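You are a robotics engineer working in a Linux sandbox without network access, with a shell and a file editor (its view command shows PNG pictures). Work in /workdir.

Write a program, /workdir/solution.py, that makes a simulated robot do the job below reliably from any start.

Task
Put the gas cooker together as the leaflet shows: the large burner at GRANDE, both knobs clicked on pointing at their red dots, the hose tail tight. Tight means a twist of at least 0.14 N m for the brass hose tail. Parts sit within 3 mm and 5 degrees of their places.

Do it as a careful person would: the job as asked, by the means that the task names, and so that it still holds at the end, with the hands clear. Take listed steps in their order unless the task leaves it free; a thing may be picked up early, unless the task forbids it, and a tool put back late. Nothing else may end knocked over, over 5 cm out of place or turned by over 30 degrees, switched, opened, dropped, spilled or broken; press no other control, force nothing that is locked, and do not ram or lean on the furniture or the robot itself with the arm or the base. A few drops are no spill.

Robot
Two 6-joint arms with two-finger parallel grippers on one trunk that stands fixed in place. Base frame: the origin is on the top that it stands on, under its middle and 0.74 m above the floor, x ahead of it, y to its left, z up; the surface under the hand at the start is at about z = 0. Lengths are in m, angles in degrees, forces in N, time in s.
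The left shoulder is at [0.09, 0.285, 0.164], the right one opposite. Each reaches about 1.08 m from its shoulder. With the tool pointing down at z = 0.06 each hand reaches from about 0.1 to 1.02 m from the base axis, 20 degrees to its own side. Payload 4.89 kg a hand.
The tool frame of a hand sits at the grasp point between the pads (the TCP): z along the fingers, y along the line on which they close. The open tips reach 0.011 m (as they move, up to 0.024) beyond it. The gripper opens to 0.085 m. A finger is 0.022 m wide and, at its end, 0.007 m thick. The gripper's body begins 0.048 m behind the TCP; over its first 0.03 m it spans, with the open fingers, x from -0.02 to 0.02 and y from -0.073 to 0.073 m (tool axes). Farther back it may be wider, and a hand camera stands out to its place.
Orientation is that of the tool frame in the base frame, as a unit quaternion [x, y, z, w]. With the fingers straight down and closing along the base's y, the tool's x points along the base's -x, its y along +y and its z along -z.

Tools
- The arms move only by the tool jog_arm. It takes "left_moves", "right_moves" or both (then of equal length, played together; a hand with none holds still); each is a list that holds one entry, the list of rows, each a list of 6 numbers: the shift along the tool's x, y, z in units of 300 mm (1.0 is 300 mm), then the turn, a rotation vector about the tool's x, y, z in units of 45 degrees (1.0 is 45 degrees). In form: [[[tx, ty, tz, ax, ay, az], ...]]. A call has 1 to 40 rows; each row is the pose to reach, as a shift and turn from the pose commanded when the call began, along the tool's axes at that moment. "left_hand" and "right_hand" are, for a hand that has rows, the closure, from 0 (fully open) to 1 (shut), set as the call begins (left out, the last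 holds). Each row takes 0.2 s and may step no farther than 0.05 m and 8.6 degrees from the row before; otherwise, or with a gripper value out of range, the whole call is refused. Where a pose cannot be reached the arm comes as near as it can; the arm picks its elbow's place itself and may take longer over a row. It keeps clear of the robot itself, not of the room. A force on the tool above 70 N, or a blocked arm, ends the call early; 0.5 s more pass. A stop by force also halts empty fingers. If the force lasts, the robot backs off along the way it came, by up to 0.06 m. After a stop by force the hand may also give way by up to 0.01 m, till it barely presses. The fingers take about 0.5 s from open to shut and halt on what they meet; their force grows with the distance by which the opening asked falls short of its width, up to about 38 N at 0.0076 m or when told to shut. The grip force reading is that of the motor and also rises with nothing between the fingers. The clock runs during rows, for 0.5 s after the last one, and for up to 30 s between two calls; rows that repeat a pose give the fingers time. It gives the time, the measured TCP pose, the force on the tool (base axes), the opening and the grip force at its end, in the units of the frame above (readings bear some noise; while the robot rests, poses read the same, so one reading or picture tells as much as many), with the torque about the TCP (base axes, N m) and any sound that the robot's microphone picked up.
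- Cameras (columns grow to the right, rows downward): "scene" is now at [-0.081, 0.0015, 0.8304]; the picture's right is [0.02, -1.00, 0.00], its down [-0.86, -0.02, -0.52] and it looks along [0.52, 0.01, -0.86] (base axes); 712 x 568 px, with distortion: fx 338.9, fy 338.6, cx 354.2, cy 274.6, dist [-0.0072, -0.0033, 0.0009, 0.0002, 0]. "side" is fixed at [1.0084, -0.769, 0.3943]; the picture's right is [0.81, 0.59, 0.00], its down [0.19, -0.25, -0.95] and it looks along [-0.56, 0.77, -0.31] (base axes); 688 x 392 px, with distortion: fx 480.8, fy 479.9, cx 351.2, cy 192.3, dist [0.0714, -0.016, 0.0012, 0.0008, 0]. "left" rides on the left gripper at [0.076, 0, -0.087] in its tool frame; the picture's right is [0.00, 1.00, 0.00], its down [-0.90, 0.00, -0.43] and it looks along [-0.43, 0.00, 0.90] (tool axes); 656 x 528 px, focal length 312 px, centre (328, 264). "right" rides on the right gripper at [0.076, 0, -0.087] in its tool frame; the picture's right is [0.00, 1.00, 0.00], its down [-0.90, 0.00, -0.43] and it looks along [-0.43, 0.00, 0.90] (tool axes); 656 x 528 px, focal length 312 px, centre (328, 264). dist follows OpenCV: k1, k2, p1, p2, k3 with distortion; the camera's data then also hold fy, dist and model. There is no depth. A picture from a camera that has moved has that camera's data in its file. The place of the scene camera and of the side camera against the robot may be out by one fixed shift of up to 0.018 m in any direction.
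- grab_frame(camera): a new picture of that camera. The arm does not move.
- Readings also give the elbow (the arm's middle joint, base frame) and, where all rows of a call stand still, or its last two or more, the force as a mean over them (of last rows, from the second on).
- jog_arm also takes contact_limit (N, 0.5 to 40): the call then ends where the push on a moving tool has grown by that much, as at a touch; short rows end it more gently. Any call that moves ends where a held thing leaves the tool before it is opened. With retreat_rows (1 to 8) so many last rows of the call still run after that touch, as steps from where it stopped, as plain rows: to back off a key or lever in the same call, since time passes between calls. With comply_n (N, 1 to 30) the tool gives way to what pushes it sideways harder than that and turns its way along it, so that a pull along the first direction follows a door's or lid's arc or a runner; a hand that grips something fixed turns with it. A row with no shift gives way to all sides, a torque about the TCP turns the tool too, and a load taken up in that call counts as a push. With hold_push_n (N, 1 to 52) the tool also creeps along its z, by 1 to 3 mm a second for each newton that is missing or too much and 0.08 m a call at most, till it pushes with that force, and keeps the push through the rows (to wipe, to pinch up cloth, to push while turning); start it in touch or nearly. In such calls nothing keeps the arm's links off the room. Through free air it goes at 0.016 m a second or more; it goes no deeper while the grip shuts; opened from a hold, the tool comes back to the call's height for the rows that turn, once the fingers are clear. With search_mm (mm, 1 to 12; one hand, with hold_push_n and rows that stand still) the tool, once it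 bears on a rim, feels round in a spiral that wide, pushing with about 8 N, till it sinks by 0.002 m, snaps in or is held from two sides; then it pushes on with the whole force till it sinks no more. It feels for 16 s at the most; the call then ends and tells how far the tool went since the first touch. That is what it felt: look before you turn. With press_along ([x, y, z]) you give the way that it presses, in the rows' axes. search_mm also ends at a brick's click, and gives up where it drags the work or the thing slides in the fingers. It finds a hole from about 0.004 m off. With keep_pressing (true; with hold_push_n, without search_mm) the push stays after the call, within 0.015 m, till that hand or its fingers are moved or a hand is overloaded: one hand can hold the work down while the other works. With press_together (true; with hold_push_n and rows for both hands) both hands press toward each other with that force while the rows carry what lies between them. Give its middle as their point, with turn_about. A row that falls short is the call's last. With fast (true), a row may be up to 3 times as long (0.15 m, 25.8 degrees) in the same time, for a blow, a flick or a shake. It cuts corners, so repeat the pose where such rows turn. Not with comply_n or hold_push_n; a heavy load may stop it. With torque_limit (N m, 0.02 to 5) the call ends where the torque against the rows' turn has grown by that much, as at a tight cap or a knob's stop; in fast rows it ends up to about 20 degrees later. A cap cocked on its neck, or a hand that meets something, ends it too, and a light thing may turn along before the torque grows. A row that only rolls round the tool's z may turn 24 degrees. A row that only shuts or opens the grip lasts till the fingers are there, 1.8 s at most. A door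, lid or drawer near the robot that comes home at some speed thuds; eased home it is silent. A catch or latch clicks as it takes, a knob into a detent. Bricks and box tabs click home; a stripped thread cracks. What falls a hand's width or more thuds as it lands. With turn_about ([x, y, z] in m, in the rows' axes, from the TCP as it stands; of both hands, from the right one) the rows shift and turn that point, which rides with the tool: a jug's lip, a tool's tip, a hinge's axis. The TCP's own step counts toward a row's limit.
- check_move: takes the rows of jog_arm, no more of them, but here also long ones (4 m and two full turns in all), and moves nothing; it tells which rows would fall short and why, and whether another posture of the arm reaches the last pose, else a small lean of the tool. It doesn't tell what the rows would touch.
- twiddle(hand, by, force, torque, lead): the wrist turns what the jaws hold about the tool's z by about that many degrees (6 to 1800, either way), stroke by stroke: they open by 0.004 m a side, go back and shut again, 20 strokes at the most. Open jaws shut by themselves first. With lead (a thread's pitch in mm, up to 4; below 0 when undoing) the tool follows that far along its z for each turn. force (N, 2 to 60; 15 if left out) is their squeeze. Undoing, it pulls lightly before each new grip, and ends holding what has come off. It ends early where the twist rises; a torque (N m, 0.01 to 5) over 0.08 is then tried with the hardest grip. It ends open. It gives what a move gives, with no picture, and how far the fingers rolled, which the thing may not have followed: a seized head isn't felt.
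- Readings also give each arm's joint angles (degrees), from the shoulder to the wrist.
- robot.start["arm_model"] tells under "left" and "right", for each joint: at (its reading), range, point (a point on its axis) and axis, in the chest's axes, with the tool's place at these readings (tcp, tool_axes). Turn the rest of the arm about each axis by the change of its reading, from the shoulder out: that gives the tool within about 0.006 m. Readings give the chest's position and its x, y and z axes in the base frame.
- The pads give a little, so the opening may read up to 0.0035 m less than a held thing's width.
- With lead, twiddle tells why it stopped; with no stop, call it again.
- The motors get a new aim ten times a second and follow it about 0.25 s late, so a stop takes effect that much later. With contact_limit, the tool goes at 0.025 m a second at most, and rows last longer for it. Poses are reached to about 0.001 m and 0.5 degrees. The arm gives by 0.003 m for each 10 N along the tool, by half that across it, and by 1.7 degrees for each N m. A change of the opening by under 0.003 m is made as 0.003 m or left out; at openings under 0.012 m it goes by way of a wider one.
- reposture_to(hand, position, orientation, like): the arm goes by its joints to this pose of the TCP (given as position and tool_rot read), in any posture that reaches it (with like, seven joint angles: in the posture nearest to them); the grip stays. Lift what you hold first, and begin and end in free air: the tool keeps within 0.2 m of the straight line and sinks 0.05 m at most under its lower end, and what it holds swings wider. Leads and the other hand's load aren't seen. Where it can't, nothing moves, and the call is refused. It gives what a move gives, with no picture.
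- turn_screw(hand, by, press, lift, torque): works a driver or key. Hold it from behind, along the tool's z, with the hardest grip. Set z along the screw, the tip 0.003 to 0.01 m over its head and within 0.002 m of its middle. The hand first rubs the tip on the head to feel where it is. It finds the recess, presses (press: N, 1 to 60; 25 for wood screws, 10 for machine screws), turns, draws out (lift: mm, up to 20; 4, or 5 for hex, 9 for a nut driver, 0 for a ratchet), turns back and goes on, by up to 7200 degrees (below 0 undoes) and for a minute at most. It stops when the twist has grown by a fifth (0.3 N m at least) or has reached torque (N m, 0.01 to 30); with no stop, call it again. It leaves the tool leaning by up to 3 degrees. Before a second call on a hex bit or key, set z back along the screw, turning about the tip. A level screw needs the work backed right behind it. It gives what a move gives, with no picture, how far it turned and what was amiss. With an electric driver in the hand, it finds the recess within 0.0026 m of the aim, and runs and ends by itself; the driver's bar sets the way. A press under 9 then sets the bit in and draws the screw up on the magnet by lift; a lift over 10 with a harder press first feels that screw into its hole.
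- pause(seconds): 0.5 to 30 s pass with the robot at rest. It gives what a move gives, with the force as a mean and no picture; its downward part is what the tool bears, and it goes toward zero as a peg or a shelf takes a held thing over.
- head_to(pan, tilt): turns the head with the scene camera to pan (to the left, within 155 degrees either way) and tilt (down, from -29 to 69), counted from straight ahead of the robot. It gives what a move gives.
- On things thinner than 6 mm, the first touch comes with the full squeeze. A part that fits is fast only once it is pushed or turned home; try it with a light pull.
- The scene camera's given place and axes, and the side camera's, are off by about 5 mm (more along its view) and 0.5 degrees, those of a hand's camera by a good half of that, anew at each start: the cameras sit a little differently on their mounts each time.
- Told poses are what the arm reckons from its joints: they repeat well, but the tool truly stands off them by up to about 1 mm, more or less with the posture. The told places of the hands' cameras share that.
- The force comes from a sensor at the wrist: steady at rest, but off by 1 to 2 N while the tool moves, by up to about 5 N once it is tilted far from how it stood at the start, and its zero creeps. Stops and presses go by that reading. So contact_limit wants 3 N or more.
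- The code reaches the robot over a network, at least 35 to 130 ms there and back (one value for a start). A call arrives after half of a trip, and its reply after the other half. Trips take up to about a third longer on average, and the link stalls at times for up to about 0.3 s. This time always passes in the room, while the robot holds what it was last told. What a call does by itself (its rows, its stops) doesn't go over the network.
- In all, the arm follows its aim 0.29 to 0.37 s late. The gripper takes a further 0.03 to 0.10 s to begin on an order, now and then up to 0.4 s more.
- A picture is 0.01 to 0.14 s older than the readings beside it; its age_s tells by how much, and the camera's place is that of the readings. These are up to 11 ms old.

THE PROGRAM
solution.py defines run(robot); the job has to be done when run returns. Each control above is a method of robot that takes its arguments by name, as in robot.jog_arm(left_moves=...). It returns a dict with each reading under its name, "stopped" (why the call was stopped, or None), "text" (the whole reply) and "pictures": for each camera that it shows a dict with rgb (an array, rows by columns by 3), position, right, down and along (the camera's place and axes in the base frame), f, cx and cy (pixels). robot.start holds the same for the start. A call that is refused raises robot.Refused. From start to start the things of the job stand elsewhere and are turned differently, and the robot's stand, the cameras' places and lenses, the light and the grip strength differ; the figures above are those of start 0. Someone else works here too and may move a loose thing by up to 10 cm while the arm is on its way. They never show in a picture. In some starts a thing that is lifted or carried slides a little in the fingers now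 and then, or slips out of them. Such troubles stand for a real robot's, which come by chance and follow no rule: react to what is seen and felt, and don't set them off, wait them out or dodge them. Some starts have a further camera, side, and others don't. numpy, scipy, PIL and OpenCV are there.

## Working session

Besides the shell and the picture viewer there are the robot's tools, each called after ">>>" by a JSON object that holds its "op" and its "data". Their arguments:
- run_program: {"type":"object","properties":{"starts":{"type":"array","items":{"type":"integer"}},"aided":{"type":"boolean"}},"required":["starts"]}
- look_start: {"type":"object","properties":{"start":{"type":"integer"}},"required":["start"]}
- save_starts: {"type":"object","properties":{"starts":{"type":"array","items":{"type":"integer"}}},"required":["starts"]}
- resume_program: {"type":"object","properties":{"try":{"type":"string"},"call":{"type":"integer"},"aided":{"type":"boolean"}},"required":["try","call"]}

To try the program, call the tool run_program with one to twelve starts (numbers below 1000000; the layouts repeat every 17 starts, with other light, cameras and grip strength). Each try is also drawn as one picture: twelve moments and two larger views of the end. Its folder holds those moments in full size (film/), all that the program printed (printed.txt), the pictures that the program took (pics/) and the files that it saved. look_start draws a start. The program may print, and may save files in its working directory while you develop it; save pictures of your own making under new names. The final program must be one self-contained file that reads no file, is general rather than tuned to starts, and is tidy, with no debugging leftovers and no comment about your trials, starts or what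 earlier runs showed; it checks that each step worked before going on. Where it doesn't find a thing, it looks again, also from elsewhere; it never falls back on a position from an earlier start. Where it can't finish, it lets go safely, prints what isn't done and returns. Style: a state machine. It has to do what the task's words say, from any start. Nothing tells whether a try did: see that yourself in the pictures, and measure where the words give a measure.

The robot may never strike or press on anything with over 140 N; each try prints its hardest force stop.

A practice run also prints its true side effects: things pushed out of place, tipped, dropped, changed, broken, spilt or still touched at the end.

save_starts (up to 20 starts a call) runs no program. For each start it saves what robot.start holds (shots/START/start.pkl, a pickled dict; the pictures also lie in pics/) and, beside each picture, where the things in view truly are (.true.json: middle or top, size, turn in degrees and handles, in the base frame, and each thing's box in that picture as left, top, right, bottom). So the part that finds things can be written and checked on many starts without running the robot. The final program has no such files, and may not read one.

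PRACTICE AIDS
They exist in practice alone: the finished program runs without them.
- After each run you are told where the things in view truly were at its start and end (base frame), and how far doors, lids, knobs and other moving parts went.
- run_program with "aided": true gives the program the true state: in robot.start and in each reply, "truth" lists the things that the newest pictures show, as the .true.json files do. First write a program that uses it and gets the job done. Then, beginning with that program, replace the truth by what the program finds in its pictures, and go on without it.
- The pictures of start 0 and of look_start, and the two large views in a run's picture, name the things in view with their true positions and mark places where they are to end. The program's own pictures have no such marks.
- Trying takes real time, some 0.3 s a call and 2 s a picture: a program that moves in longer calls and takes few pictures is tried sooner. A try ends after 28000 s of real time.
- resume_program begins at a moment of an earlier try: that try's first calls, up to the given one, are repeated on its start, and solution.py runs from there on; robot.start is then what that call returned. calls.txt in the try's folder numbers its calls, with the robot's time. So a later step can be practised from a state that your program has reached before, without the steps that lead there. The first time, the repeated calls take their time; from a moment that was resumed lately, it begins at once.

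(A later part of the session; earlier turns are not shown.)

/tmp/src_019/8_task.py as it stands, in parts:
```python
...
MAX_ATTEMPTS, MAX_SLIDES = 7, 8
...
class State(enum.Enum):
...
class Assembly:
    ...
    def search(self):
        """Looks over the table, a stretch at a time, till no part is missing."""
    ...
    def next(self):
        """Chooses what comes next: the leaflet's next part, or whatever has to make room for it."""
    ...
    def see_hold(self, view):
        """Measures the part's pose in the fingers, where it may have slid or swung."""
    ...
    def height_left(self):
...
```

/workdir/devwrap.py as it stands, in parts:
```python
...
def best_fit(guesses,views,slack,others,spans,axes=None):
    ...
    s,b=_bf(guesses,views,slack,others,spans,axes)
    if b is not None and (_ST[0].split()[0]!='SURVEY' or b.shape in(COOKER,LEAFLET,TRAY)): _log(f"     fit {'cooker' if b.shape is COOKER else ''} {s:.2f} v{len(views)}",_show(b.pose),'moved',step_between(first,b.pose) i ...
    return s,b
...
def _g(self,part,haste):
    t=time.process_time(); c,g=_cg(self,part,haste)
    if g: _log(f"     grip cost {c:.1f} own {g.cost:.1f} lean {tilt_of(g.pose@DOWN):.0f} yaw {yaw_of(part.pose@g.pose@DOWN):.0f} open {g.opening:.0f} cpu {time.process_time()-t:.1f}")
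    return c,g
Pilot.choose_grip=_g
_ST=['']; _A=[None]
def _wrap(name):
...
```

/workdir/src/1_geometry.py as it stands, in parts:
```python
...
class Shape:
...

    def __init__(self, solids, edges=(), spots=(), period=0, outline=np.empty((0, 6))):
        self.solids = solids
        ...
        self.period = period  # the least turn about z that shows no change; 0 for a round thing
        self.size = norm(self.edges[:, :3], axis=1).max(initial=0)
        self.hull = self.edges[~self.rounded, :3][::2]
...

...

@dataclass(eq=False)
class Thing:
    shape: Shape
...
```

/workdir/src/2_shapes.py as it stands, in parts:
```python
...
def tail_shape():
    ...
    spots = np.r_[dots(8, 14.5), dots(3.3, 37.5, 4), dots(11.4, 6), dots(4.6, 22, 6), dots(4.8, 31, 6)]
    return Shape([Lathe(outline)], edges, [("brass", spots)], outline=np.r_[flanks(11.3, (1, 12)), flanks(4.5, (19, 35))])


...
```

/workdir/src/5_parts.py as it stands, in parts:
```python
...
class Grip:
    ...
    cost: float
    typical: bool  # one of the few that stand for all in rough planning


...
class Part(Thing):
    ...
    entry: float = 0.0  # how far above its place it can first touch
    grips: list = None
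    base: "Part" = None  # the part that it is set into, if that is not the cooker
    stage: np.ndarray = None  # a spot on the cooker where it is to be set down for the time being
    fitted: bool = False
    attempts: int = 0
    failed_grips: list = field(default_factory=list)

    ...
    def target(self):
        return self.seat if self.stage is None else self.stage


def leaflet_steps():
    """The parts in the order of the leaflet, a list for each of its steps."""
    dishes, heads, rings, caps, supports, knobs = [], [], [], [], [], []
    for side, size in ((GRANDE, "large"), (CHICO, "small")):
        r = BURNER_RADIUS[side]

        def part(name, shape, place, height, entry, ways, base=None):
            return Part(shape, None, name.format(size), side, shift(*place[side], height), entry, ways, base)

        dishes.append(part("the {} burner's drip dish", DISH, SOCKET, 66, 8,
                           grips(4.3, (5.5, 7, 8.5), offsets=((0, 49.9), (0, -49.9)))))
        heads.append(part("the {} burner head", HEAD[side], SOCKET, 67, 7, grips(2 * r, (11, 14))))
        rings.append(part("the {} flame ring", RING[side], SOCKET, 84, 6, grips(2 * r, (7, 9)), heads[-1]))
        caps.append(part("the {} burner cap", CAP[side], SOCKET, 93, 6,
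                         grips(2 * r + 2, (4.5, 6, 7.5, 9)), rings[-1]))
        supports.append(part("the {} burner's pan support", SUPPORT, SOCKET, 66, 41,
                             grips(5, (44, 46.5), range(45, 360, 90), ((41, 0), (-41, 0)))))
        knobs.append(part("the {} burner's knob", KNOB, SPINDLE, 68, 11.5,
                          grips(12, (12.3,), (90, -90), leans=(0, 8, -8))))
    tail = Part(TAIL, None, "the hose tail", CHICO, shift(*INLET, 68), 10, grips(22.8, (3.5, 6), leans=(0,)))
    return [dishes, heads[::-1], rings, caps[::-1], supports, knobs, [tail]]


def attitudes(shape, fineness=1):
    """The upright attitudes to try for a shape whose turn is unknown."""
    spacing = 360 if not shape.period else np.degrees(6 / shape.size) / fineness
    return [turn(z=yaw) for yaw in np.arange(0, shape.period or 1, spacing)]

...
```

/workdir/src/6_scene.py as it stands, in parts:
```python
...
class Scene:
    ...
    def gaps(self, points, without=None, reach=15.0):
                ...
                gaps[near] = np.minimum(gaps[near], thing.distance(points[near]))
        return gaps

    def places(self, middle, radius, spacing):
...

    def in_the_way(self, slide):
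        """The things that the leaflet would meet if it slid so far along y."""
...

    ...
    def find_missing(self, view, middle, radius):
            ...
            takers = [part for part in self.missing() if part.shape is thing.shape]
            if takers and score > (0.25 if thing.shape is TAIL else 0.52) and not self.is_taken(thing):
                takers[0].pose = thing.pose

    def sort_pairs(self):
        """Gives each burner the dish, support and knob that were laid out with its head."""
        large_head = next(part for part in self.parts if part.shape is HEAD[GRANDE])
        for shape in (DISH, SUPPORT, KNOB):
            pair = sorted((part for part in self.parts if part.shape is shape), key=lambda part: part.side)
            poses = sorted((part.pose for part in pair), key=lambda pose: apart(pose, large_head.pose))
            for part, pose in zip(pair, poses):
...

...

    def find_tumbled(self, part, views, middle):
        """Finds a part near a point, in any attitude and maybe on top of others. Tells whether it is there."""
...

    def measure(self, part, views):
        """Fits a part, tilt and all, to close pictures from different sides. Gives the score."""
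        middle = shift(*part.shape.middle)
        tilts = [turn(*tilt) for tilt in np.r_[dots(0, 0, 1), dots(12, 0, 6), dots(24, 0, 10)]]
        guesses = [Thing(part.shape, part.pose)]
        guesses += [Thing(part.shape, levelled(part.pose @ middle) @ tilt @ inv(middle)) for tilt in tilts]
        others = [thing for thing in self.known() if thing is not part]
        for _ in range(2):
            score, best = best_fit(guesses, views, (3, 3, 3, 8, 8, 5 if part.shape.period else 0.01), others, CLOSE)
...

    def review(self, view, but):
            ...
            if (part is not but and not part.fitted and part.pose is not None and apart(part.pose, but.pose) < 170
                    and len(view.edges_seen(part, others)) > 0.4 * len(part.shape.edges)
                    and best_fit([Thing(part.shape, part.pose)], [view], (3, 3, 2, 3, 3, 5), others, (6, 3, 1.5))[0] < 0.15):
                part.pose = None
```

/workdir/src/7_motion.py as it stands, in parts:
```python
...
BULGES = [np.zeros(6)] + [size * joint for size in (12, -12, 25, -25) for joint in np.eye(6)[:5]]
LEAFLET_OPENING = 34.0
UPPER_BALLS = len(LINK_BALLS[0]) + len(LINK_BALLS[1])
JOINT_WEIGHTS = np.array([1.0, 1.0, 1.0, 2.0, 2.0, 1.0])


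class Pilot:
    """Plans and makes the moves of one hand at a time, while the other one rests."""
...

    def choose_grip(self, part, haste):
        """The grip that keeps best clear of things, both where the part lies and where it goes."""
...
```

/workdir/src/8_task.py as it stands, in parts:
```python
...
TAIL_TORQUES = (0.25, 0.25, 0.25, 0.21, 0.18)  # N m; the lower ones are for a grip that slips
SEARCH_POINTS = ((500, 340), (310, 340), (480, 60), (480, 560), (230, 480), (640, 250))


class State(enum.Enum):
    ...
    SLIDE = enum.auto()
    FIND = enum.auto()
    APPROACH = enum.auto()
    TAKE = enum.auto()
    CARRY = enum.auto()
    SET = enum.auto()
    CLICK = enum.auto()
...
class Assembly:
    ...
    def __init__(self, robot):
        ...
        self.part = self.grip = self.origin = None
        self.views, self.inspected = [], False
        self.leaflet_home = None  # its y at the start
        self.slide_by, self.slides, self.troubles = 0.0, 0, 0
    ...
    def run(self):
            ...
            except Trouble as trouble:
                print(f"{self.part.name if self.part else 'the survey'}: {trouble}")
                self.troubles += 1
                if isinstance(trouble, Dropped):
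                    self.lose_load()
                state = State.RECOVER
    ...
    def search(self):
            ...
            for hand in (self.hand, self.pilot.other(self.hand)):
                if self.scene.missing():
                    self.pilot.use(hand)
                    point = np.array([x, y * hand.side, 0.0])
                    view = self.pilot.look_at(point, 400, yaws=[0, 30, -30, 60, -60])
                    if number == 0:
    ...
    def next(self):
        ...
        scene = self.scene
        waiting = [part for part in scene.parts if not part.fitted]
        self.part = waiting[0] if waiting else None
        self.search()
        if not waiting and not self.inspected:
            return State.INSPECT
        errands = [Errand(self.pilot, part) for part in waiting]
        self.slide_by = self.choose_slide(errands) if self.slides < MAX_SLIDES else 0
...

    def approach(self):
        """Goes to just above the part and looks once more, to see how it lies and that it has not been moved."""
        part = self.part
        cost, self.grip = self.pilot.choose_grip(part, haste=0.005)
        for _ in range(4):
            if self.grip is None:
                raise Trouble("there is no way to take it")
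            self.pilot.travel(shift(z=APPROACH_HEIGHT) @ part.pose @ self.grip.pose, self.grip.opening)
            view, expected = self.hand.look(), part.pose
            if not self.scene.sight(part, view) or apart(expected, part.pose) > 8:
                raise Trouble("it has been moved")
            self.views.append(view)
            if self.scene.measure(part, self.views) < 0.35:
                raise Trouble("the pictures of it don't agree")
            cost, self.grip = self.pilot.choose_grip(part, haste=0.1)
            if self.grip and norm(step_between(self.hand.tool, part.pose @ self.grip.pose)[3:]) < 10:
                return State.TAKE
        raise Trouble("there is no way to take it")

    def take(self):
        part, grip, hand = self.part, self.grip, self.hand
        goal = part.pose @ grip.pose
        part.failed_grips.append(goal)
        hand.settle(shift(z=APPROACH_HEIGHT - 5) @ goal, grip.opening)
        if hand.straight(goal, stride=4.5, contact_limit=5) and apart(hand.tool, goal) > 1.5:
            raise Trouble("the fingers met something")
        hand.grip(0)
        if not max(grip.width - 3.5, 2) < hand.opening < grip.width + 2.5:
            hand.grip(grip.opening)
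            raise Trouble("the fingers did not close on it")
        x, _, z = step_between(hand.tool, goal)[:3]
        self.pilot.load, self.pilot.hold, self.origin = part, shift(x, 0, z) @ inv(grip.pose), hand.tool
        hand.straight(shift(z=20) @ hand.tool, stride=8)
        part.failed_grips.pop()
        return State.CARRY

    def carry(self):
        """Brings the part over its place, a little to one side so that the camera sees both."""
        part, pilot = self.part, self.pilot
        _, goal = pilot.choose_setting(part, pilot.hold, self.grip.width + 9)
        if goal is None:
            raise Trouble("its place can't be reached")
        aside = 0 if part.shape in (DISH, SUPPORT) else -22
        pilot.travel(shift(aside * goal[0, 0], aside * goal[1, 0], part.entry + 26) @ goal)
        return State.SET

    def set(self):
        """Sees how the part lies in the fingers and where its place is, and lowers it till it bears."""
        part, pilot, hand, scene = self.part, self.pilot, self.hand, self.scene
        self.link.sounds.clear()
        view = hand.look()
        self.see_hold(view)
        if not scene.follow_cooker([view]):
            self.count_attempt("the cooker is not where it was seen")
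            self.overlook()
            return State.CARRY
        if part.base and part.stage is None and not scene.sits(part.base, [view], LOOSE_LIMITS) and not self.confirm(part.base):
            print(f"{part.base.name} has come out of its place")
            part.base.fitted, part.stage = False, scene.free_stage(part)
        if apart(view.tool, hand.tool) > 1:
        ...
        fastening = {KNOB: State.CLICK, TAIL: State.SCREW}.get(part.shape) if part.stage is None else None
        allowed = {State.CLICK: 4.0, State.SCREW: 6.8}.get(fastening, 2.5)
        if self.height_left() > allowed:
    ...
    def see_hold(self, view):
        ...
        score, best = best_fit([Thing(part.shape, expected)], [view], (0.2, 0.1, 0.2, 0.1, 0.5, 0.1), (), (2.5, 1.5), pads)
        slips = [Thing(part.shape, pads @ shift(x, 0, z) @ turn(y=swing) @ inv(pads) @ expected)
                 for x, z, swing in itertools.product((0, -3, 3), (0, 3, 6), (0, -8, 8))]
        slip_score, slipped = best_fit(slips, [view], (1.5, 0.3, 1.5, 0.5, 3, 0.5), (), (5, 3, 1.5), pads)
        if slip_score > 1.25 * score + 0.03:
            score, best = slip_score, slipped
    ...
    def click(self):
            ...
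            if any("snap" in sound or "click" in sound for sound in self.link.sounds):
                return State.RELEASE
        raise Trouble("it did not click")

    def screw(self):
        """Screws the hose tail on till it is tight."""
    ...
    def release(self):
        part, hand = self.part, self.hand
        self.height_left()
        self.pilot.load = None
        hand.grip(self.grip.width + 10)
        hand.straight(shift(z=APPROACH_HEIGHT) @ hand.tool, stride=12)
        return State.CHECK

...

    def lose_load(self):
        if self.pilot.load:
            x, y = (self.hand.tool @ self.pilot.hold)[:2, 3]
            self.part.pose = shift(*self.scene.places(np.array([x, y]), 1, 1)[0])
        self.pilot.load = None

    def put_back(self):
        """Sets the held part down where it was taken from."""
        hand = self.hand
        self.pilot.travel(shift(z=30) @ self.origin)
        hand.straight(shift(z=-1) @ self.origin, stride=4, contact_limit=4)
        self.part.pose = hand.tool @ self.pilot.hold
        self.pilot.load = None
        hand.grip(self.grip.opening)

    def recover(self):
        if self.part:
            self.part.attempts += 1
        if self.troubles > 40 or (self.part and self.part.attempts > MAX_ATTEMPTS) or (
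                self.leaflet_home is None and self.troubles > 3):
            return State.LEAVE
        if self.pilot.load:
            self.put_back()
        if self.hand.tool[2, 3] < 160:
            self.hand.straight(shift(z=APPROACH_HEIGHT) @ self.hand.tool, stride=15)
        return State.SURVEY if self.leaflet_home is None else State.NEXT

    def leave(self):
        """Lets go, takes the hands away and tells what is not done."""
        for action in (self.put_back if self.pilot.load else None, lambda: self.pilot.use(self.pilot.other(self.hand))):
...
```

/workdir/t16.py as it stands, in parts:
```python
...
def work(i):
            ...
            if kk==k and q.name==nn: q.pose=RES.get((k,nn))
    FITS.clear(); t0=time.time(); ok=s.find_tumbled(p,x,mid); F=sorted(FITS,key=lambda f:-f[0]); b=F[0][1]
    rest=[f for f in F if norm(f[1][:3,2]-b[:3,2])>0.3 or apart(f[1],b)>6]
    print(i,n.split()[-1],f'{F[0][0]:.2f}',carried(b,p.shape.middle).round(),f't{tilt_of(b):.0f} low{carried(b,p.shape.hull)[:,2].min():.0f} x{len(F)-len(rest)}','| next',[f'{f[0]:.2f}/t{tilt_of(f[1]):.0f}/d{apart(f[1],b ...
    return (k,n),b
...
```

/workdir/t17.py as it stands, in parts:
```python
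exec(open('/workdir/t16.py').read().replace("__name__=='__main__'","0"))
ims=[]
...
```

View /workdir/view/a.png

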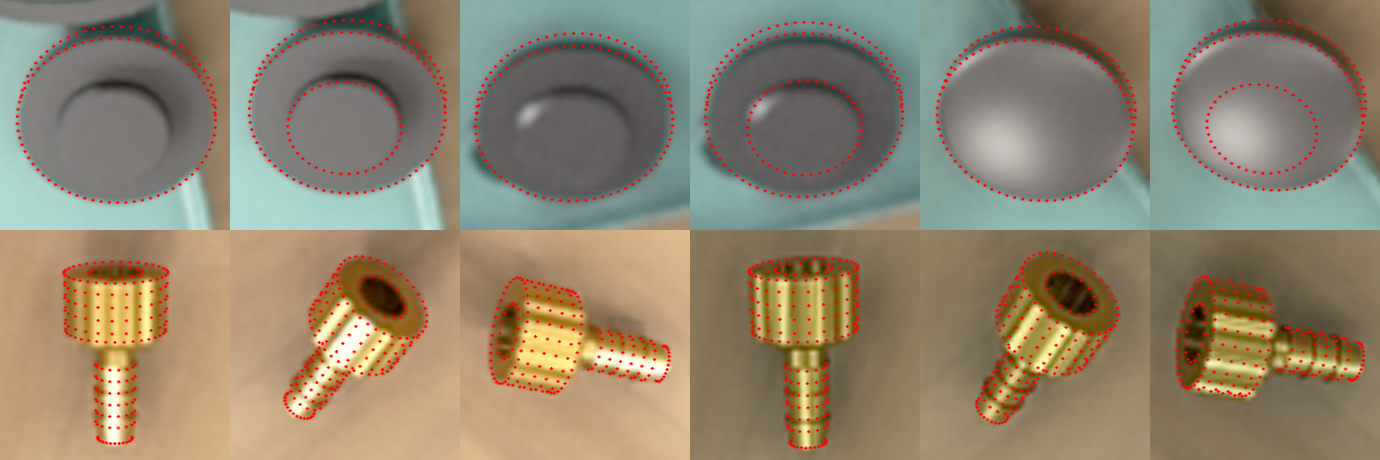

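```bash
cd /workdir && python3 - <<'EOF'
from ed import *
rep('1_geometry.py','''period=0, outline=np.empty((0, 6))):''','''period=0, outline=np.empty((0, 6)), clarity=1.0):''',
'''        self.size = norm(''','''        self.clarity = clarity  # less than 1 where glints spoil its looks
        self.size = norm(''')
rep('2_shapes.py','''    return Shape([Lathe(outline)], edges, [("brass", spots)], outline=np.r_[flanks(11.3, (1, 12)), flanks(4.5, (19, 35))])''',
'''    sides = np.r_[flanks(11.3, (1, 12)), flanks(4.5, (19, 35))]
    return Shape([Lathe(outline)], edges, [("brass", spots)], outline=sides, clarity=0.6)''')
method('3_vision.py','match','''
def agreement(thing, views, others):
    """How well each edge in sight shows in the pictures, and how well the thing's colours suit, from 0 to 1."""
    fits, suits = [], [[] for _ in thing.shape.spots]
    for view in views:
        local = moved(inv(view.pose) @ thing.pose, view.edges_seen(thing, others))[None]
        fits += list(view.edge_fit(local[..., :3], local[..., 3:], 1.0)[0]) if local.size else []
        for suit, (colour, points) in zip(suits, thing.shape.spots):
            points = carried(thing.pose, points)
            pixels = view.pixels(carried(inv(view.pose), points))[None]
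            suit += list(sampled(view.colour_map(colour), pixels)[0, view.sees(points, thing, others)])
    if len(fits) < min(0.15 * (~thing.shape.rounded).sum(), FEWEST_EDGES) or not any(suits):
        return np.zeros(1), 0.0
    return np.array(fits), np.mean([np.mean(suit) for suit in suits if suit]) / thing.shape.clarity


def match(thing, views, others=()):
    """How well the pictures show a thing at its pose, from 0 to about 1."""
    fits, suit = agreement(thing, views, others)
    return max(fits.mean(), 0) * suit


def evidence(thing, views, others):
    """How much in the pictures speaks for a pose: every edge that shows adds to it, however faintly."""
    fits, suit = agreement(thing, views, others)
    return (fits - 0.2).sum() * suit
''',indent='')
open('src/3_vision.py','a').write('''

def polish(thing, views, others):
    """The best fit of a thing, tilt and all, round about its pose. Gives the score and the fitted thing."""
    shape, middle = thing.shape, shift(*thing.shape.middle)
    turns = [*dots(0, 0, 1), *dots(12, 0, 6), *dots(24, 0, 10), *((0, 0, yaw) for yaw in range(30, shape.period, 30))]
    guesses = [Thing(shape, thing.pose @ middle @ turn(*vector) @ inv(middle)) for vector in turns]
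    slack = (3, 3, 3, 8, 8, 8 if shape.period else 0.01)
    _, best = best_fit(guesses, views, slack, others, (4, 2.5, 1.5))
    return best_fit([best], views, slack, others, (4, 2.5, 1.5))
''')
method('6_scene.py','find_tumbled','''
    def likeliest(self, part, guesses, views):
        """Fits guesses at a part's pose closely, and each of them upside down. Gives the best one's score and pose."""
        others = [thing for thing in self.known() if thing is not part]
        flip = shift(*part.shape.middle) @ turn(y=180) @ shift(*-part.shape.middle)
        fits = [polish(Thing(part.shape, guess.pose @ way), views, others) for guess in guesses for way in (np.eye(4), flip)]

        def weight(fit):
            sunk = min(self.gaps(carried(fit[1].pose, part.shape.hull), part).min() + 2, 0)
            return evidence(fit[1], views, others) / (1 + (sunk / 4) ** 2)

        return max(fits, key=weight, default=(0.0, None))

    def find_tumbled(self, part, views, middle):
        """Finds a part near a point, in any attitude and maybe on top of others. Tells whether it is there."""
        shape, others = part.shape, self.known()
        places = self.places(middle, 170, np.clip(shape.size / 10, 3, 6))
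        guesses = [Thing(shape, pose) for tilt in range(0, 180, 30) for pose in
                   scan(shape, views[0], np.r_[places, places + (0, 0, 16)], tumbles(shape, (tilt, tilt + 31)), 4, 4)]
        for guess in guesses:
            refine(guess, views, (5, 5, 5, 10, 10, 15 if shape.period else 0.01), others, (8, 5, 3, 1.5))
        guesses = sorted((guess for guess in guesses if not self.is_taken(guess)), key=lambda guess: -evidence(guess, views, others))
        score, best = self.likeliest(part, guesses[:3], views)
        found = score > 0.35 and evidence(best, views, others) > 0.8 * shape.size
        part.pose = best.pose if found else None
        return found
''')
method('6_scene.py','measure','''
    def measure(self, part, views):
        """Fits a part, tilt and all, to close pictures from different sides. Gives the score."""
        others = [thing for thing in self.known() if thing is not part]
        score, best = self.likeliest(part, [part], views) if part.tumbled else polish(part, views, others)
        part.pose = best.pose
        return score
''')
rep('6_scene.py','''score > (0.25 if thing.shape is TAIL else 0.52) and''','''score > 0.5 and''',
'''                    and len(view.edges_seen(part, others)) > 0.4 * len(part.shape.edges)
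''','''                    and len(view.edges_seen(part, others)) > 0.3 * (~part.shape.rounded).sum()
''','''                part.pose = None
''','''                part.lose(part.middle)
''','''        for shape in (DISH, SUPPORT, KNOB):
''','''        for shape in {DISH, SUPPORT, KNOB} - {part.shape for part in self.missing()}:
''','''        large_head = next(part for part in self.parts if part.shape is HEAD[GRANDE])
''','''        large = [part.pose for part in self.parts if part.pose is not None and part.shape in (HEAD[GRANDE], RING[GRANDE])]
''','key=lambda pose: apart(pose, large_head.pose))','key=lambda pose: sum(apart(pose, other) for other in large))',
'''    def in_the_way(self, slide):''','''    def free_spots(self, part):
        """Level spots with room for a part to be laid down and to topple, the nearest first."""
        radius = part.shape.size + 15
        room = self.places(np.zeros(2), radius, 6) + (0, 0, 5)
        spots = [spot for spot in self.places(np.array([460.0, 0.0]), 600, 20) if 330 < spot[0] < 630 - radius]
        free = []
        for spot in sorted(spots, key=lambda spot: norm(spot - part.middle)):
            if all(norm(spot - other) > 90 for other in free):
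                gaps = self.gaps(spot + room, part)
                free += [spot + (0, 0, 8 - gaps.min())] if 4 < gaps.min() and np.ptp(gaps) < 2 else []
        return free

    def in_the_way(self, slide):''')
rep('5_parts.py','''    typical: bool  # one of the few that stand for all in rough planning
''','''    typical: bool = False  # one of the few that stand for all in rough planning
    turning: bool = False  # only for laying the part down better
''','''@dataclass(eq=False)
class Part(Thing):''','''def pinches(width, height, azimuths=ALL_ROUND, offsets=((0, 0),)):
    """Where a part can be pinched from whichever side: the width there, and a pose whose y is the closing line."""
    return [(width, turn(z=azimuth) @ shift(*offset, height) @ DOWN) for azimuth in azimuths for offset in offsets]


@dataclass(eq=False)
class Part(Thing):''','''    grips: list = None
''','''    grips: list = None
    pinches: list = None
''','''    attempts: int = 0
''','''    tumbled: bool = False  # it may lie in any attitude
    clue: np.ndarray = None  # where to look first, once it is lost
    attempts: int = 0
''','''        return self.seat if self.stage is None else self.stage
''','''        return self.seat if self.stage is None else self.stage

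    def lose(self, clue, tumbled=False):
        self.pose, self.clue, self.fitted, self.tumbled = None, clue, False, self.tumbled or tumbled
''')
method('5_parts.py','leaflet_steps','''
def leaflet_steps():
    """The parts in the order of the leaflet, a list for each of its steps."""
    dishes, heads, rings, caps, supports, knobs = [], [], [], [], [], []
    for side, size in ((GRANDE, "large"), (CHICO, "small")):
        r = BURNER_RADIUS[side]

        def part(name, shape, place, height, *details):
            return Part(shape, None, name.format(size), side, shift(*place[side], height), *details)

        def both_sides(radius):
            return (0, radius), (0, -radius)

        dishes.append(part("the {} burner's drip dish", DISH, SOCKET, 66, 8, grips(4.3, (5.5, 7, 8.5), offsets=both_sides(49.9)),
                           pinches(4.3, 9, offsets=both_sides(49.9)) + pinches(32, 3, offsets=both_sides(35.8))))
        heads.append(part("the {} burner head", HEAD[side], SOCKET, 67, 7, grips(2 * r, (11, 14)), pinches(2 * r, 17.5)))
        rings.append(part("the {} flame ring", RING[side], SOCKET, 84, 6, grips(2 * r, (7, 9)), pinches(2 * r, 10), heads[-1]))
        caps.append(part("the {} burner cap", CAP[side], SOCKET, 93, 6, grips(2 * r + 2, (4.5, 6, 7.5, 9)),
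                         pinches(2 * r + 2, 9), rings[-1]))
        supports.append(part("the {} burner's pan support", SUPPORT, SOCKET, 66, 41,
                             grips(5, (44, 46.5), range(45, 360, 90), ((41, 0), (-41, 0))),
                             pinches(6.5, 3.5, [yaw for yaw in ALL_ROUND if yaw % 90 in (0, 15, 75)], both_sides(56.7))))
        knobs.append(part("the {} burner's knob", KNOB, SPINDLE, 68, 11.5, grips(12, (12.3,), (90, -90), leans=(0, 8, -8)),
                          pinches(32, 3.5) + pinches(12, 16, (90, -90))))
    tail = Part(TAIL, None, "the hose tail", CHICO, shift(*INLET, 68), 10, grips(22.8, (3.5, 6), leans=(0,)), pinches(22.8, 7))
    return [dishes, heads[::-1], rings, caps[::-1], supports, knobs, [tail]]
''',indent='')

# ---- planning
method('7_motion.py','choose_grip','''
    def taking_risk(self, part, grip, haste, bound):
        """The cost of coming down on a part with a grip and closing on it."""
        tool = part.pose @ grip.pose
        cost = self.effort(tool) * haste + sum(12 for failed in part.failed_grips if norm(step_between(failed, tool)) < 25)
        for lift, opening, without in ((0, grip.opening, None), (0, grip.width, part),
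                                       (APPROACH_HEIGHT / 3, grip.opening, None), (APPROACH_HEIGHT, grip.opening, None)):
            if cost < bound:
                cost += self.risk(above(tool, lift), opening, without) * (1 if lift == 0 else 0.5)
        return cost

    def choose_grip(self, part, haste):
        """The grip that keeps best clear of things, both where the part lies and where it goes; None if there is none."""
        def risk(grip, bound):
            cost = self.taking_risk(part, grip, haste, bound)
            return cost + (self.choose_setting(part, inv(grip.pose), grip.width + 9)[0] if cost < bound else 0)

        _, grip = cheapest([(grip.cost, grip) for grip in part.grips], risk, GRIP_LIMIT)
        return grip or self.choose_turning_grip(part, haste)

    def choose_turning_grip(self, part, haste):
        """A grip for a part that can't be taken as it is set: one with which it can be laid down better."""
        spots, releases, options = self.scene.free_spots(part), {}, []
        for (width, pinch), lean, aside, depth, gap in itertools.product(
                part.pinches, range(-180, 180, 15), (0, 5, -5, 9, -9), (7, 3), (16, 9)):
            grip = Grip(pinch @ turn(y=lean) @ shift(aside, 0, depth - tip_reach(width)), width, width + gap, 0, turning=True)
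            slant = tilt_of(part.pose @ grip.pose @ DOWN)
            if slant < 78:
                cost = (slant / 30) ** 2 + abs(aside) / 3 + (depth < 7) + 2 * (gap < 16)
                options.append((cost + toppling(part, abs(lean) - 75), (grip, lean)))

        def risk(option, bound):
            grip, lean = option
            cost = self.taking_risk(part, grip, haste, bound)
            if cost < bound and (grip.width, lean) not in releases:
                releases[grip.width, lean] = self.choose_release(part, inv(grip.pose), grip.opening, spots)[0]
            return cost + (releases[grip.width, lean] - toppling(part, abs(lean) - 75) if cost < bound else 0)

        _, option = cheapest(options, risk, GRIP_LIMIT + 30)
        return option and option[0]

    def choose_release(self, part, hold, opening, spots):
        """The cost and the pose of the tool for letting a part go on a free spot, as nearly upright as can be."""
        options = []
        for lean, yaw in itertools.product(range(-90, 91, 10), range(0, 360, 30)):
            attitude = turn(z=yaw) @ DOWN @ turn(y=lean)
            x, y, _ = carried(attitude @ hold, part.shape.middle)
            lowest = carried(attitude @ hold, part.shape.hull)[:, 2].min()
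            cost = toppling(part, tilt_of(attitude @ hold)) + (lean / 60) ** 2
            options += [(cost + fall / 4 + rank / 4, shift(*(spot - (x, y, lowest - fall))) @ attitude)
                        for (rank, spot), fall in itertools.product(enumerate(spots[:8]), (0, 6, 14))]
        return cheapest(options, lambda tool, _: self.effort(tool) / 100 + self.risk(tool, opening, part, spare=12), 40)
''')
rep('7_motion.py','''class Pilot:''','''def above(tool, height):
    """A pose of the tool drawn upward by a height, along its pads."""
    up = np.array([0, 0, 1]) - tool[2, 1] * tool[:3, 1]
    return shift(*(height * up / max(norm(up), 0.1))) @ tool


def toppling(part, tilt):
    """The cost of letting a part go at a tilt, from which it has to fall upright."""
    return 12 * (max(tilt, 0) / (35 if part.shape is TAIL else 70)) ** 3


class Pilot:''','LEAFLET_OPENING = 34.0\n','LEAFLET_OPENING = 34.0\nGRIP_LIMIT = 50.0  # the highest cost at which a grip is still tried\n')

# ---- states
rep('8_task.py','''    FIND = enum.auto()
''','''    SEEK = enum.auto()
    FIND = enum.auto()
''','''    CARRY = enum.auto()
''','''    TURN = enum.auto()
    CARRY = enum.auto()
''','''(230, 480), (640, 250))
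''','''(230, 480), (640, 250))
SEEK_POINTS = [np.array([x, y, 0.0]) for x in (310, 530) for y in (-480, -240, 0, 240, 480)]
''','''        self.views, self.inspected = [], False
''','''        self.views, self.inspected, self.given_up = [], False, False
''','''print(f"{self.part.name if self.part else 'the survey'}: {trouble}")''','''print(f"{state.name.lower()}{', ' + self.part.name if self.part else ''}: {trouble}")''',
'''        if self.scene.missing():
            self.scene.mistaken.clear()
            raise Trouble("not to be seen: " + ", ".join(part.name for part in self.scene.missing()))
''','''
    def seek(self):
        """Looks from three sides for a part that may have tumbled, first where it was last, then farther off."""
        part, pilot = self.part, self.pilot
        clue = np.array([480.0, 0, 0]) if part.clue is None else part.clue
        part.tumbled = True
        self.scene.mistaken.clear()
        for point in [clue, *sorted(SEEK_POINTS, key=lambda point: norm(point - clue))]:
            if point[1] * self.hand.side < -200:
                pilot.use(pilot.other(self.hand))
            aim = np.array([*point[:2], 30])
            views = [pilot.look_at(aim, 320, slant, range(yaw - 40, yaw + 41, 20)) for yaw, slant in ((0, 0), (80, 25), (-80, 25))]
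            if self.scene.find_tumbled(part, views, point):
                return State.NEXT
        part.attempts += MAX_ATTEMPTS // 2
        raise Trouble("it is not to be seen")
''','''        waiting = [part for part in scene.parts if not part.fitted]
        self.part = waiting[0] if waiting else None
        self.search()
        if not waiting and not self.inspected:
            return State.INSPECT
''','''        waiting = [part for part in scene.parts if not (part.fitted or self.given_up)]
        self.part = (scene.missing() + waiting)[0] if waiting else None
        if waiting and not self.part.tumbled:
            self.search()
        if waiting and scene.missing():
            self.part = scene.missing()[0]
            return State.SEEK
        if not (waiting or self.inspected or self.given_up):
            return State.INSPECT
''','''            part.pose = None
            raise Trouble("it is not where it was seen")''','''            part.lose(part.middle)
            raise Trouble("it is not where it was seen")''')
method('8_task.py','approach','''
    def approach(self):
        """Goes to just above the part and looks once more, to see how it lies and that it has not been moved."""
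        part = self.part
        self.grip = self.pilot.choose_grip(part, haste=0.005)
        for _ in range(4):
            if self.grip is None:
                break
            self.pilot.travel(above(part.pose @ self.grip.pose, APPROACH_HEIGHT), self.grip.opening)
            view, expected = self.hand.look(), part.pose
            if not self.scene.sight(part, view) or apart(expected, part.pose) > 8:
                raise Trouble("it has been moved")
            self.views.append(view)
            if self.scene.measure(part, self.views) < 0.35:
                raise Trouble("the pictures of it don't agree")
            self.grip = self.pilot.choose_grip(part, haste=0.1)
            if self.grip and norm(step_between(self.hand.tool, part.pose @ self.grip.pose)[3:]) < 10:
                return State.TAKE
        raise Trouble("there is no way to take it")
''')
method('8_task.py','take','''
    def take(self):
        part, grip, hand = self.part, self.grip, self.hand
        goal = part.pose @ grip.pose
        part.failed_grips.append(goal)
        hand.settle(above(goal, APPROACH_HEIGHT - 5), grip.opening)
        if hand.straight(goal, stride=4.5, contact_limit=5) and apart(hand.tool, goal) > 1.5:
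            raise Trouble("the fingers met something")
        hand.grip(0)
        if not self.holding():
            hand.grip(grip.opening)
            raise Trouble("the fingers did not close on it")
        x, _, z = step_between(hand.tool, goal)[:3]
        self.pilot.load, self.pilot.hold, self.origin = part, shift(x, 0, z) @ inv(grip.pose), hand.tool
        self.lift()
        part.failed_grips.pop()
        return State.TURN if grip.turning else State.CARRY

    def holding(self):
        return max(self.grip.width - 3.5, 2) < self.hand.opening < self.grip.width + 2.5

    def lift(self):
        """Lifts the part a little, or lets go of it if it is held fast."""
        if self.hand.straight(shift(z=20) @ self.hand.tool, stride=5, contact_limit=15):
            self.let_go()
            raise Trouble("it is held fast")

    def let_go(self):
        self.part.pose, self.pilot.load = self.hand.tool @ self.pilot.hold, None
        self.hand.grip(self.grip.width + 10)

    def turn(self):
        """Turns a part as far upright as the arm can, and lets it go on a free spot."""
        part, pilot, hand = self.part, self.pilot, self.hand
        part.attempts += 1
        _, goal = pilot.choose_release(part, pilot.hold, self.grip.opening, self.scene.free_spots(part))
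        if goal is None:
            raise Trouble("there is no spot to lay it down")
        pilot.travel(shift(z=25) @ goal)
        hand.straight(goal, stride=4, contact_limit=4)
        self.let_go()
        part.lose(part.middle, tumbled=True)
        hand.straight(shift(z=20) @ hand.tool @ shift(z=-50), stride=8)
        return State.NEXT if part.attempts <= MAX_ATTEMPTS else State.RECOVER
''')
rep('8_task.py','''        view = hand.look()
        self.see_hold(view)
''','''        if not self.holding():
            raise Dropped("it has left the fingers")
        view = hand.look()
        self.see_hold(view)
''','State.SCREW: 6.8','State.SCREW: 7.2','''        slips = [Thing(part.shape, pads @ shift(x, 0, z) @ turn(y=swing) @ inv(pads) @ expected)
                 for x, z, swing in itertools.product((0, -3, 3), (0, 3, 6), (0, -8, 8))]
        slip_score, slipped = best_fit(slips, [view], (1.5, 0.3, 1.5, 0.5, 3, 0.5), (), (5, 3, 1.5), pads)
''','''        slips = [Thing(part.shape, pads @ shift(z=z) @ turn(y=swing) @ inv(pads) @ expected)
                 for z, swing in itertools.product((0, 3, 6, 9), (0, -7, 7, -14, 14))]
        slip_score, slipped = best_fit(slips, [view], (0.25, 0.2, 3, 0.5, 4, 0.5), (), (5, 3, 1.5), pads)
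''','''                return State.RELEASE
        raise Trouble("it does not get tight")''','''                return State.RELEASE
            if "nothing" in reply["text"]:
                raise Dropped("it has come off the thread")
        raise Trouble("it does not get tight")''',
'''        part, hand = self.part, self.hand
        self.height_left()
        self.pilot.load = None
        hand.grip(self.grip.width + 10)
        hand.straight(shift(z=APPROACH_HEIGHT) @ hand.tool, stride=12)
''','''        self.let_go()
        self.hand.straight(shift(z=APPROACH_HEIGHT) @ self.hand.tool, stride=12)
''')
method('8_task.py','lose_load','''
    def lose_load(self):
        """Notes that the part has fallen, somewhere on the last stretch of its way."""
        if self.pilot.load:
            here = (self.hand.tool @ self.pilot.hold)[:3, 3]
            back = (self.origin @ self.pilot.hold)[:3, 3] - here
            self.part.lose(here + back * min(0.5, 70 / (norm(back) + 1)), tumbled=True)
        self.pilot.load = None
''')
method('8_task.py','put_back','''
    def put_back(self):
        """Sets the held part down where it was taken from."""
        if self.hand.opening > self.grip.width + 2.5:
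            return self.let_go()
        self.lift()
        self.pilot.travel(shift(z=30) @ self.origin)
        self.hand.straight(shift(z=-1) @ self.origin, stride=4, contact_limit=4)
        self.let_go()
''')
method('8_task.py','recover','''
    def recover(self):
        """Gets the hand empty and clear after a trouble, and gives up if there have been too many."""
        if self.part:
            self.part.attempts += 1
            self.given_up |= self.part.attempts > MAX_ATTEMPTS or self.troubles > 30
        if self.troubles > (3 if self.leaflet_home is None else 40):
            return State.LEAVE
        if self.pilot.load:
            self.put_back()
        if self.hand.tool[2, 3] < 160:
            self.hand.straight(above(self.hand.tool, APPROACH_HEIGHT), stride=10)
        return State.SURVEY if self.leaflet_home is None else State.NEXT
''')
rep('/workdir/devwrap.py','''c,g=_cg(self,part,haste)
    if g: _log(f"     grip cost {c:.1f} own {g.cost:.1f}''','''g=_cg(self,part,haste)
    if g: _log(f"     grip {'TURNING' if g.turning else ''} risk {self.taking_risk(part,g,0,99):.1f} slant {tilt_of(part.pose@g.pose@DOWN):.0f} own {g.cost:.1f}''','    return c,g\n','    return g\n',
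'''    if b is not None and (''','''    if b is not None and not _Q[0] and (''','_ST=[\'\']; _A=[None]','''_ST=['']; _A=[None]; _Q=[0]
def _quiet(name):
    f=getattr(Scene,name)
    def g(self,part,*a):
        _Q[0]=1; r=f(self,part,*a); _Q[0]=0; _log('     ',name,round(float(r),2),_show(part.pose)); return r
    setattr(Scene,name,g)
_quiet('measure'); _quiet('find_tumbled')''')
rep('/workdir/t16.py','''    FITS.clear(); t0=time.time(); ok=s.find_tumbled(p,x,mid); F=sorted(FITS,key=lambda f:-f[0]); b=F[0][1]
''','''    FITS.clear(); t0=time.time(); p.pose=None; ok=s.find_tumbled(p,x,mid); O=[t for t in s.known() if t is not p]
    if not ok: print(i,n,'NOT FOUND',max(f[0] for f in FITS)); return (k,n),None
    F=sorted([(evidence(Thing(p.shape,T),x,O),T) for _,T in FITS[1::2]],key=lambda f:-f[0]); b=p.pose; F.insert(0,(evidence(p,x,O),b))
''',"f'{F[0][0]:.2f}'","f'{match(p,x,O):.2f} ev {F[0][0]:.0f}'","f'{f[0]:.2f}/t","f'{f[0]:.0f}/t","rest[:2]","rest[:1]")
EOF
OMP_NUM_THREADS=1 OPENBLAS_NUM_THREADS=1 timeout 570 python3 t16.py $(seq 1 11) $(seq 14 24) $(seq 26 33) | sort -n
```

```text
1 support 0.56 ev 323 [298. 427.  33.] t8 low-1 x2 | next ['-2/t36/d21/low-8'] 53s
2 dish 0.69 ev 425 [ 439. -120.   77.] t8 low65 x4 | next ['130/t158/d8/low48'] 17s
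3 dish 0.66 ev 402 [408.  24.  76.] t8 low64 x3 | next ['196/t12/d10/low70'] 19s
4 head 0.80 ev 276 [512. 333.  16.] t1 low4 x3 | next ['170/t8/d9/low11'] 11s
5 head 0.77 ev 358 [ 508. -391.   16.] t1 low4 x4 | next ['176/t179/d35/low16'] 13s
6 ring 0.82 ev 384 [ 417. -401.   11.] t1 low3 x4 | next ['276/t177/d20/low8'] 18s
7 cap 0.70 ev 121 [359. 345.  10.] t12 low2 x4 | next ['115/t170/d18/low6'] 12s
8 cap 0.60 ev 171 [ 341. -367.   17.] t168 low5 x4 | next ['155/t12/d18/low2'] 14s
9 knob 0.35 ev 64 [ 534. -335.   17.] t42 low-1 x4 | next ['56/t163/d13/low-3'] 31s
10 knob 0.68 ev 134 [539. 280.  15.] t176 low4 x4 | next ['27/t15/d20/low2'] 31s
11 tail 0.48 ev 91 [494. 495.  11.] t104 low1 x2 | next ['12/t9/d16/low0'] 9s
14 dish 0.57 ev 315 [489. -56.  76.] t5 low65 x3 | next ['135/t53/d105/low50'] 16s
15 dish 0.68 ev 410 [424.  96.  78.] t7 low66 x3 | next ['215/t7/d153/low76'] 18s
16 head 0.76 ev 255 [514. 335.  15.] t1 low4 x4 | next ['132/t179/d35/low15'] 11s
17 head 0.71 ev 320 [ 509. -389.   16.] t2 low4 x4 | next ['191/t171/d37/low15'] 13s
18 ring 0.84 ev 400 [ 424. -406.   11.] t2 low3 x4 | next ['262/t175/d21/low8'] 17s
19 ring 0.79 ev 244 [421. 352.  12.] t2 low4 x4 | next ['165/t177/d21/low10'] 14s
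20 cap 0.74 ev 125 [358. 340.  11.] t0 low4 x4 | next ['118/t178/d18/low9'] 11s
21 cap 0.53 ev 138 [ 500. -296.   15.] t163 low2 x4 | next ['138/t13/d17/low2'] 14s
22 knob 0.70 ev 145 [ 552. -325.   16.] t178 low5 x4 | next ['26/t11/d12/low12'] 32s
23 knob 0.60 ev 143 [531. 278.  15.] t126 low4 x2 | next ['40/t41/d15/low-2'] 33s
24 tail 0.80 ev 162 [500. 497.  10.] t105 low1 x3 | next ['18/t76/d34/low-2'] 12s
26 dish 0.70 ev 415 [559.  13.  78.] t8 low65 x4 | next ['126/t163/d4/low50'] 15s
27 dish 0.70 ev 419 [486. 151.  78.] t7 low66 x4 | next ['144/t167/d5/low53'] 17s
28 head 0.79 ev 269 [515. 406.  16.] t0 low4 x4 | next ['121/t176/d35/low15'] 13s
29 head 0.78 ev 365 [ 504. -338.   15.] t0 low3 x4 | next ['186/t180/d35/low15'] 12s
30 ring 0.82 ev 385 [ 414. -360.   11.] t1 low3 x4 | next ['268/t176/d21/low8'] 18s
31 cap 0.72 ev 115 [379. 416.   9.] t4 low3 x4 | next ['104/t176/d18/low8'] 11s
32 cap 0.44 ev 92 [ 333. -339.   16.] t22 low4 x2 | next ['34/t175/d26/low21'] 13s
33 dish 0.69 ev 224 [ 545. -242.   29.] t29 low-0 x4 | next ['90/t133/d8/low-16'] 14s
```

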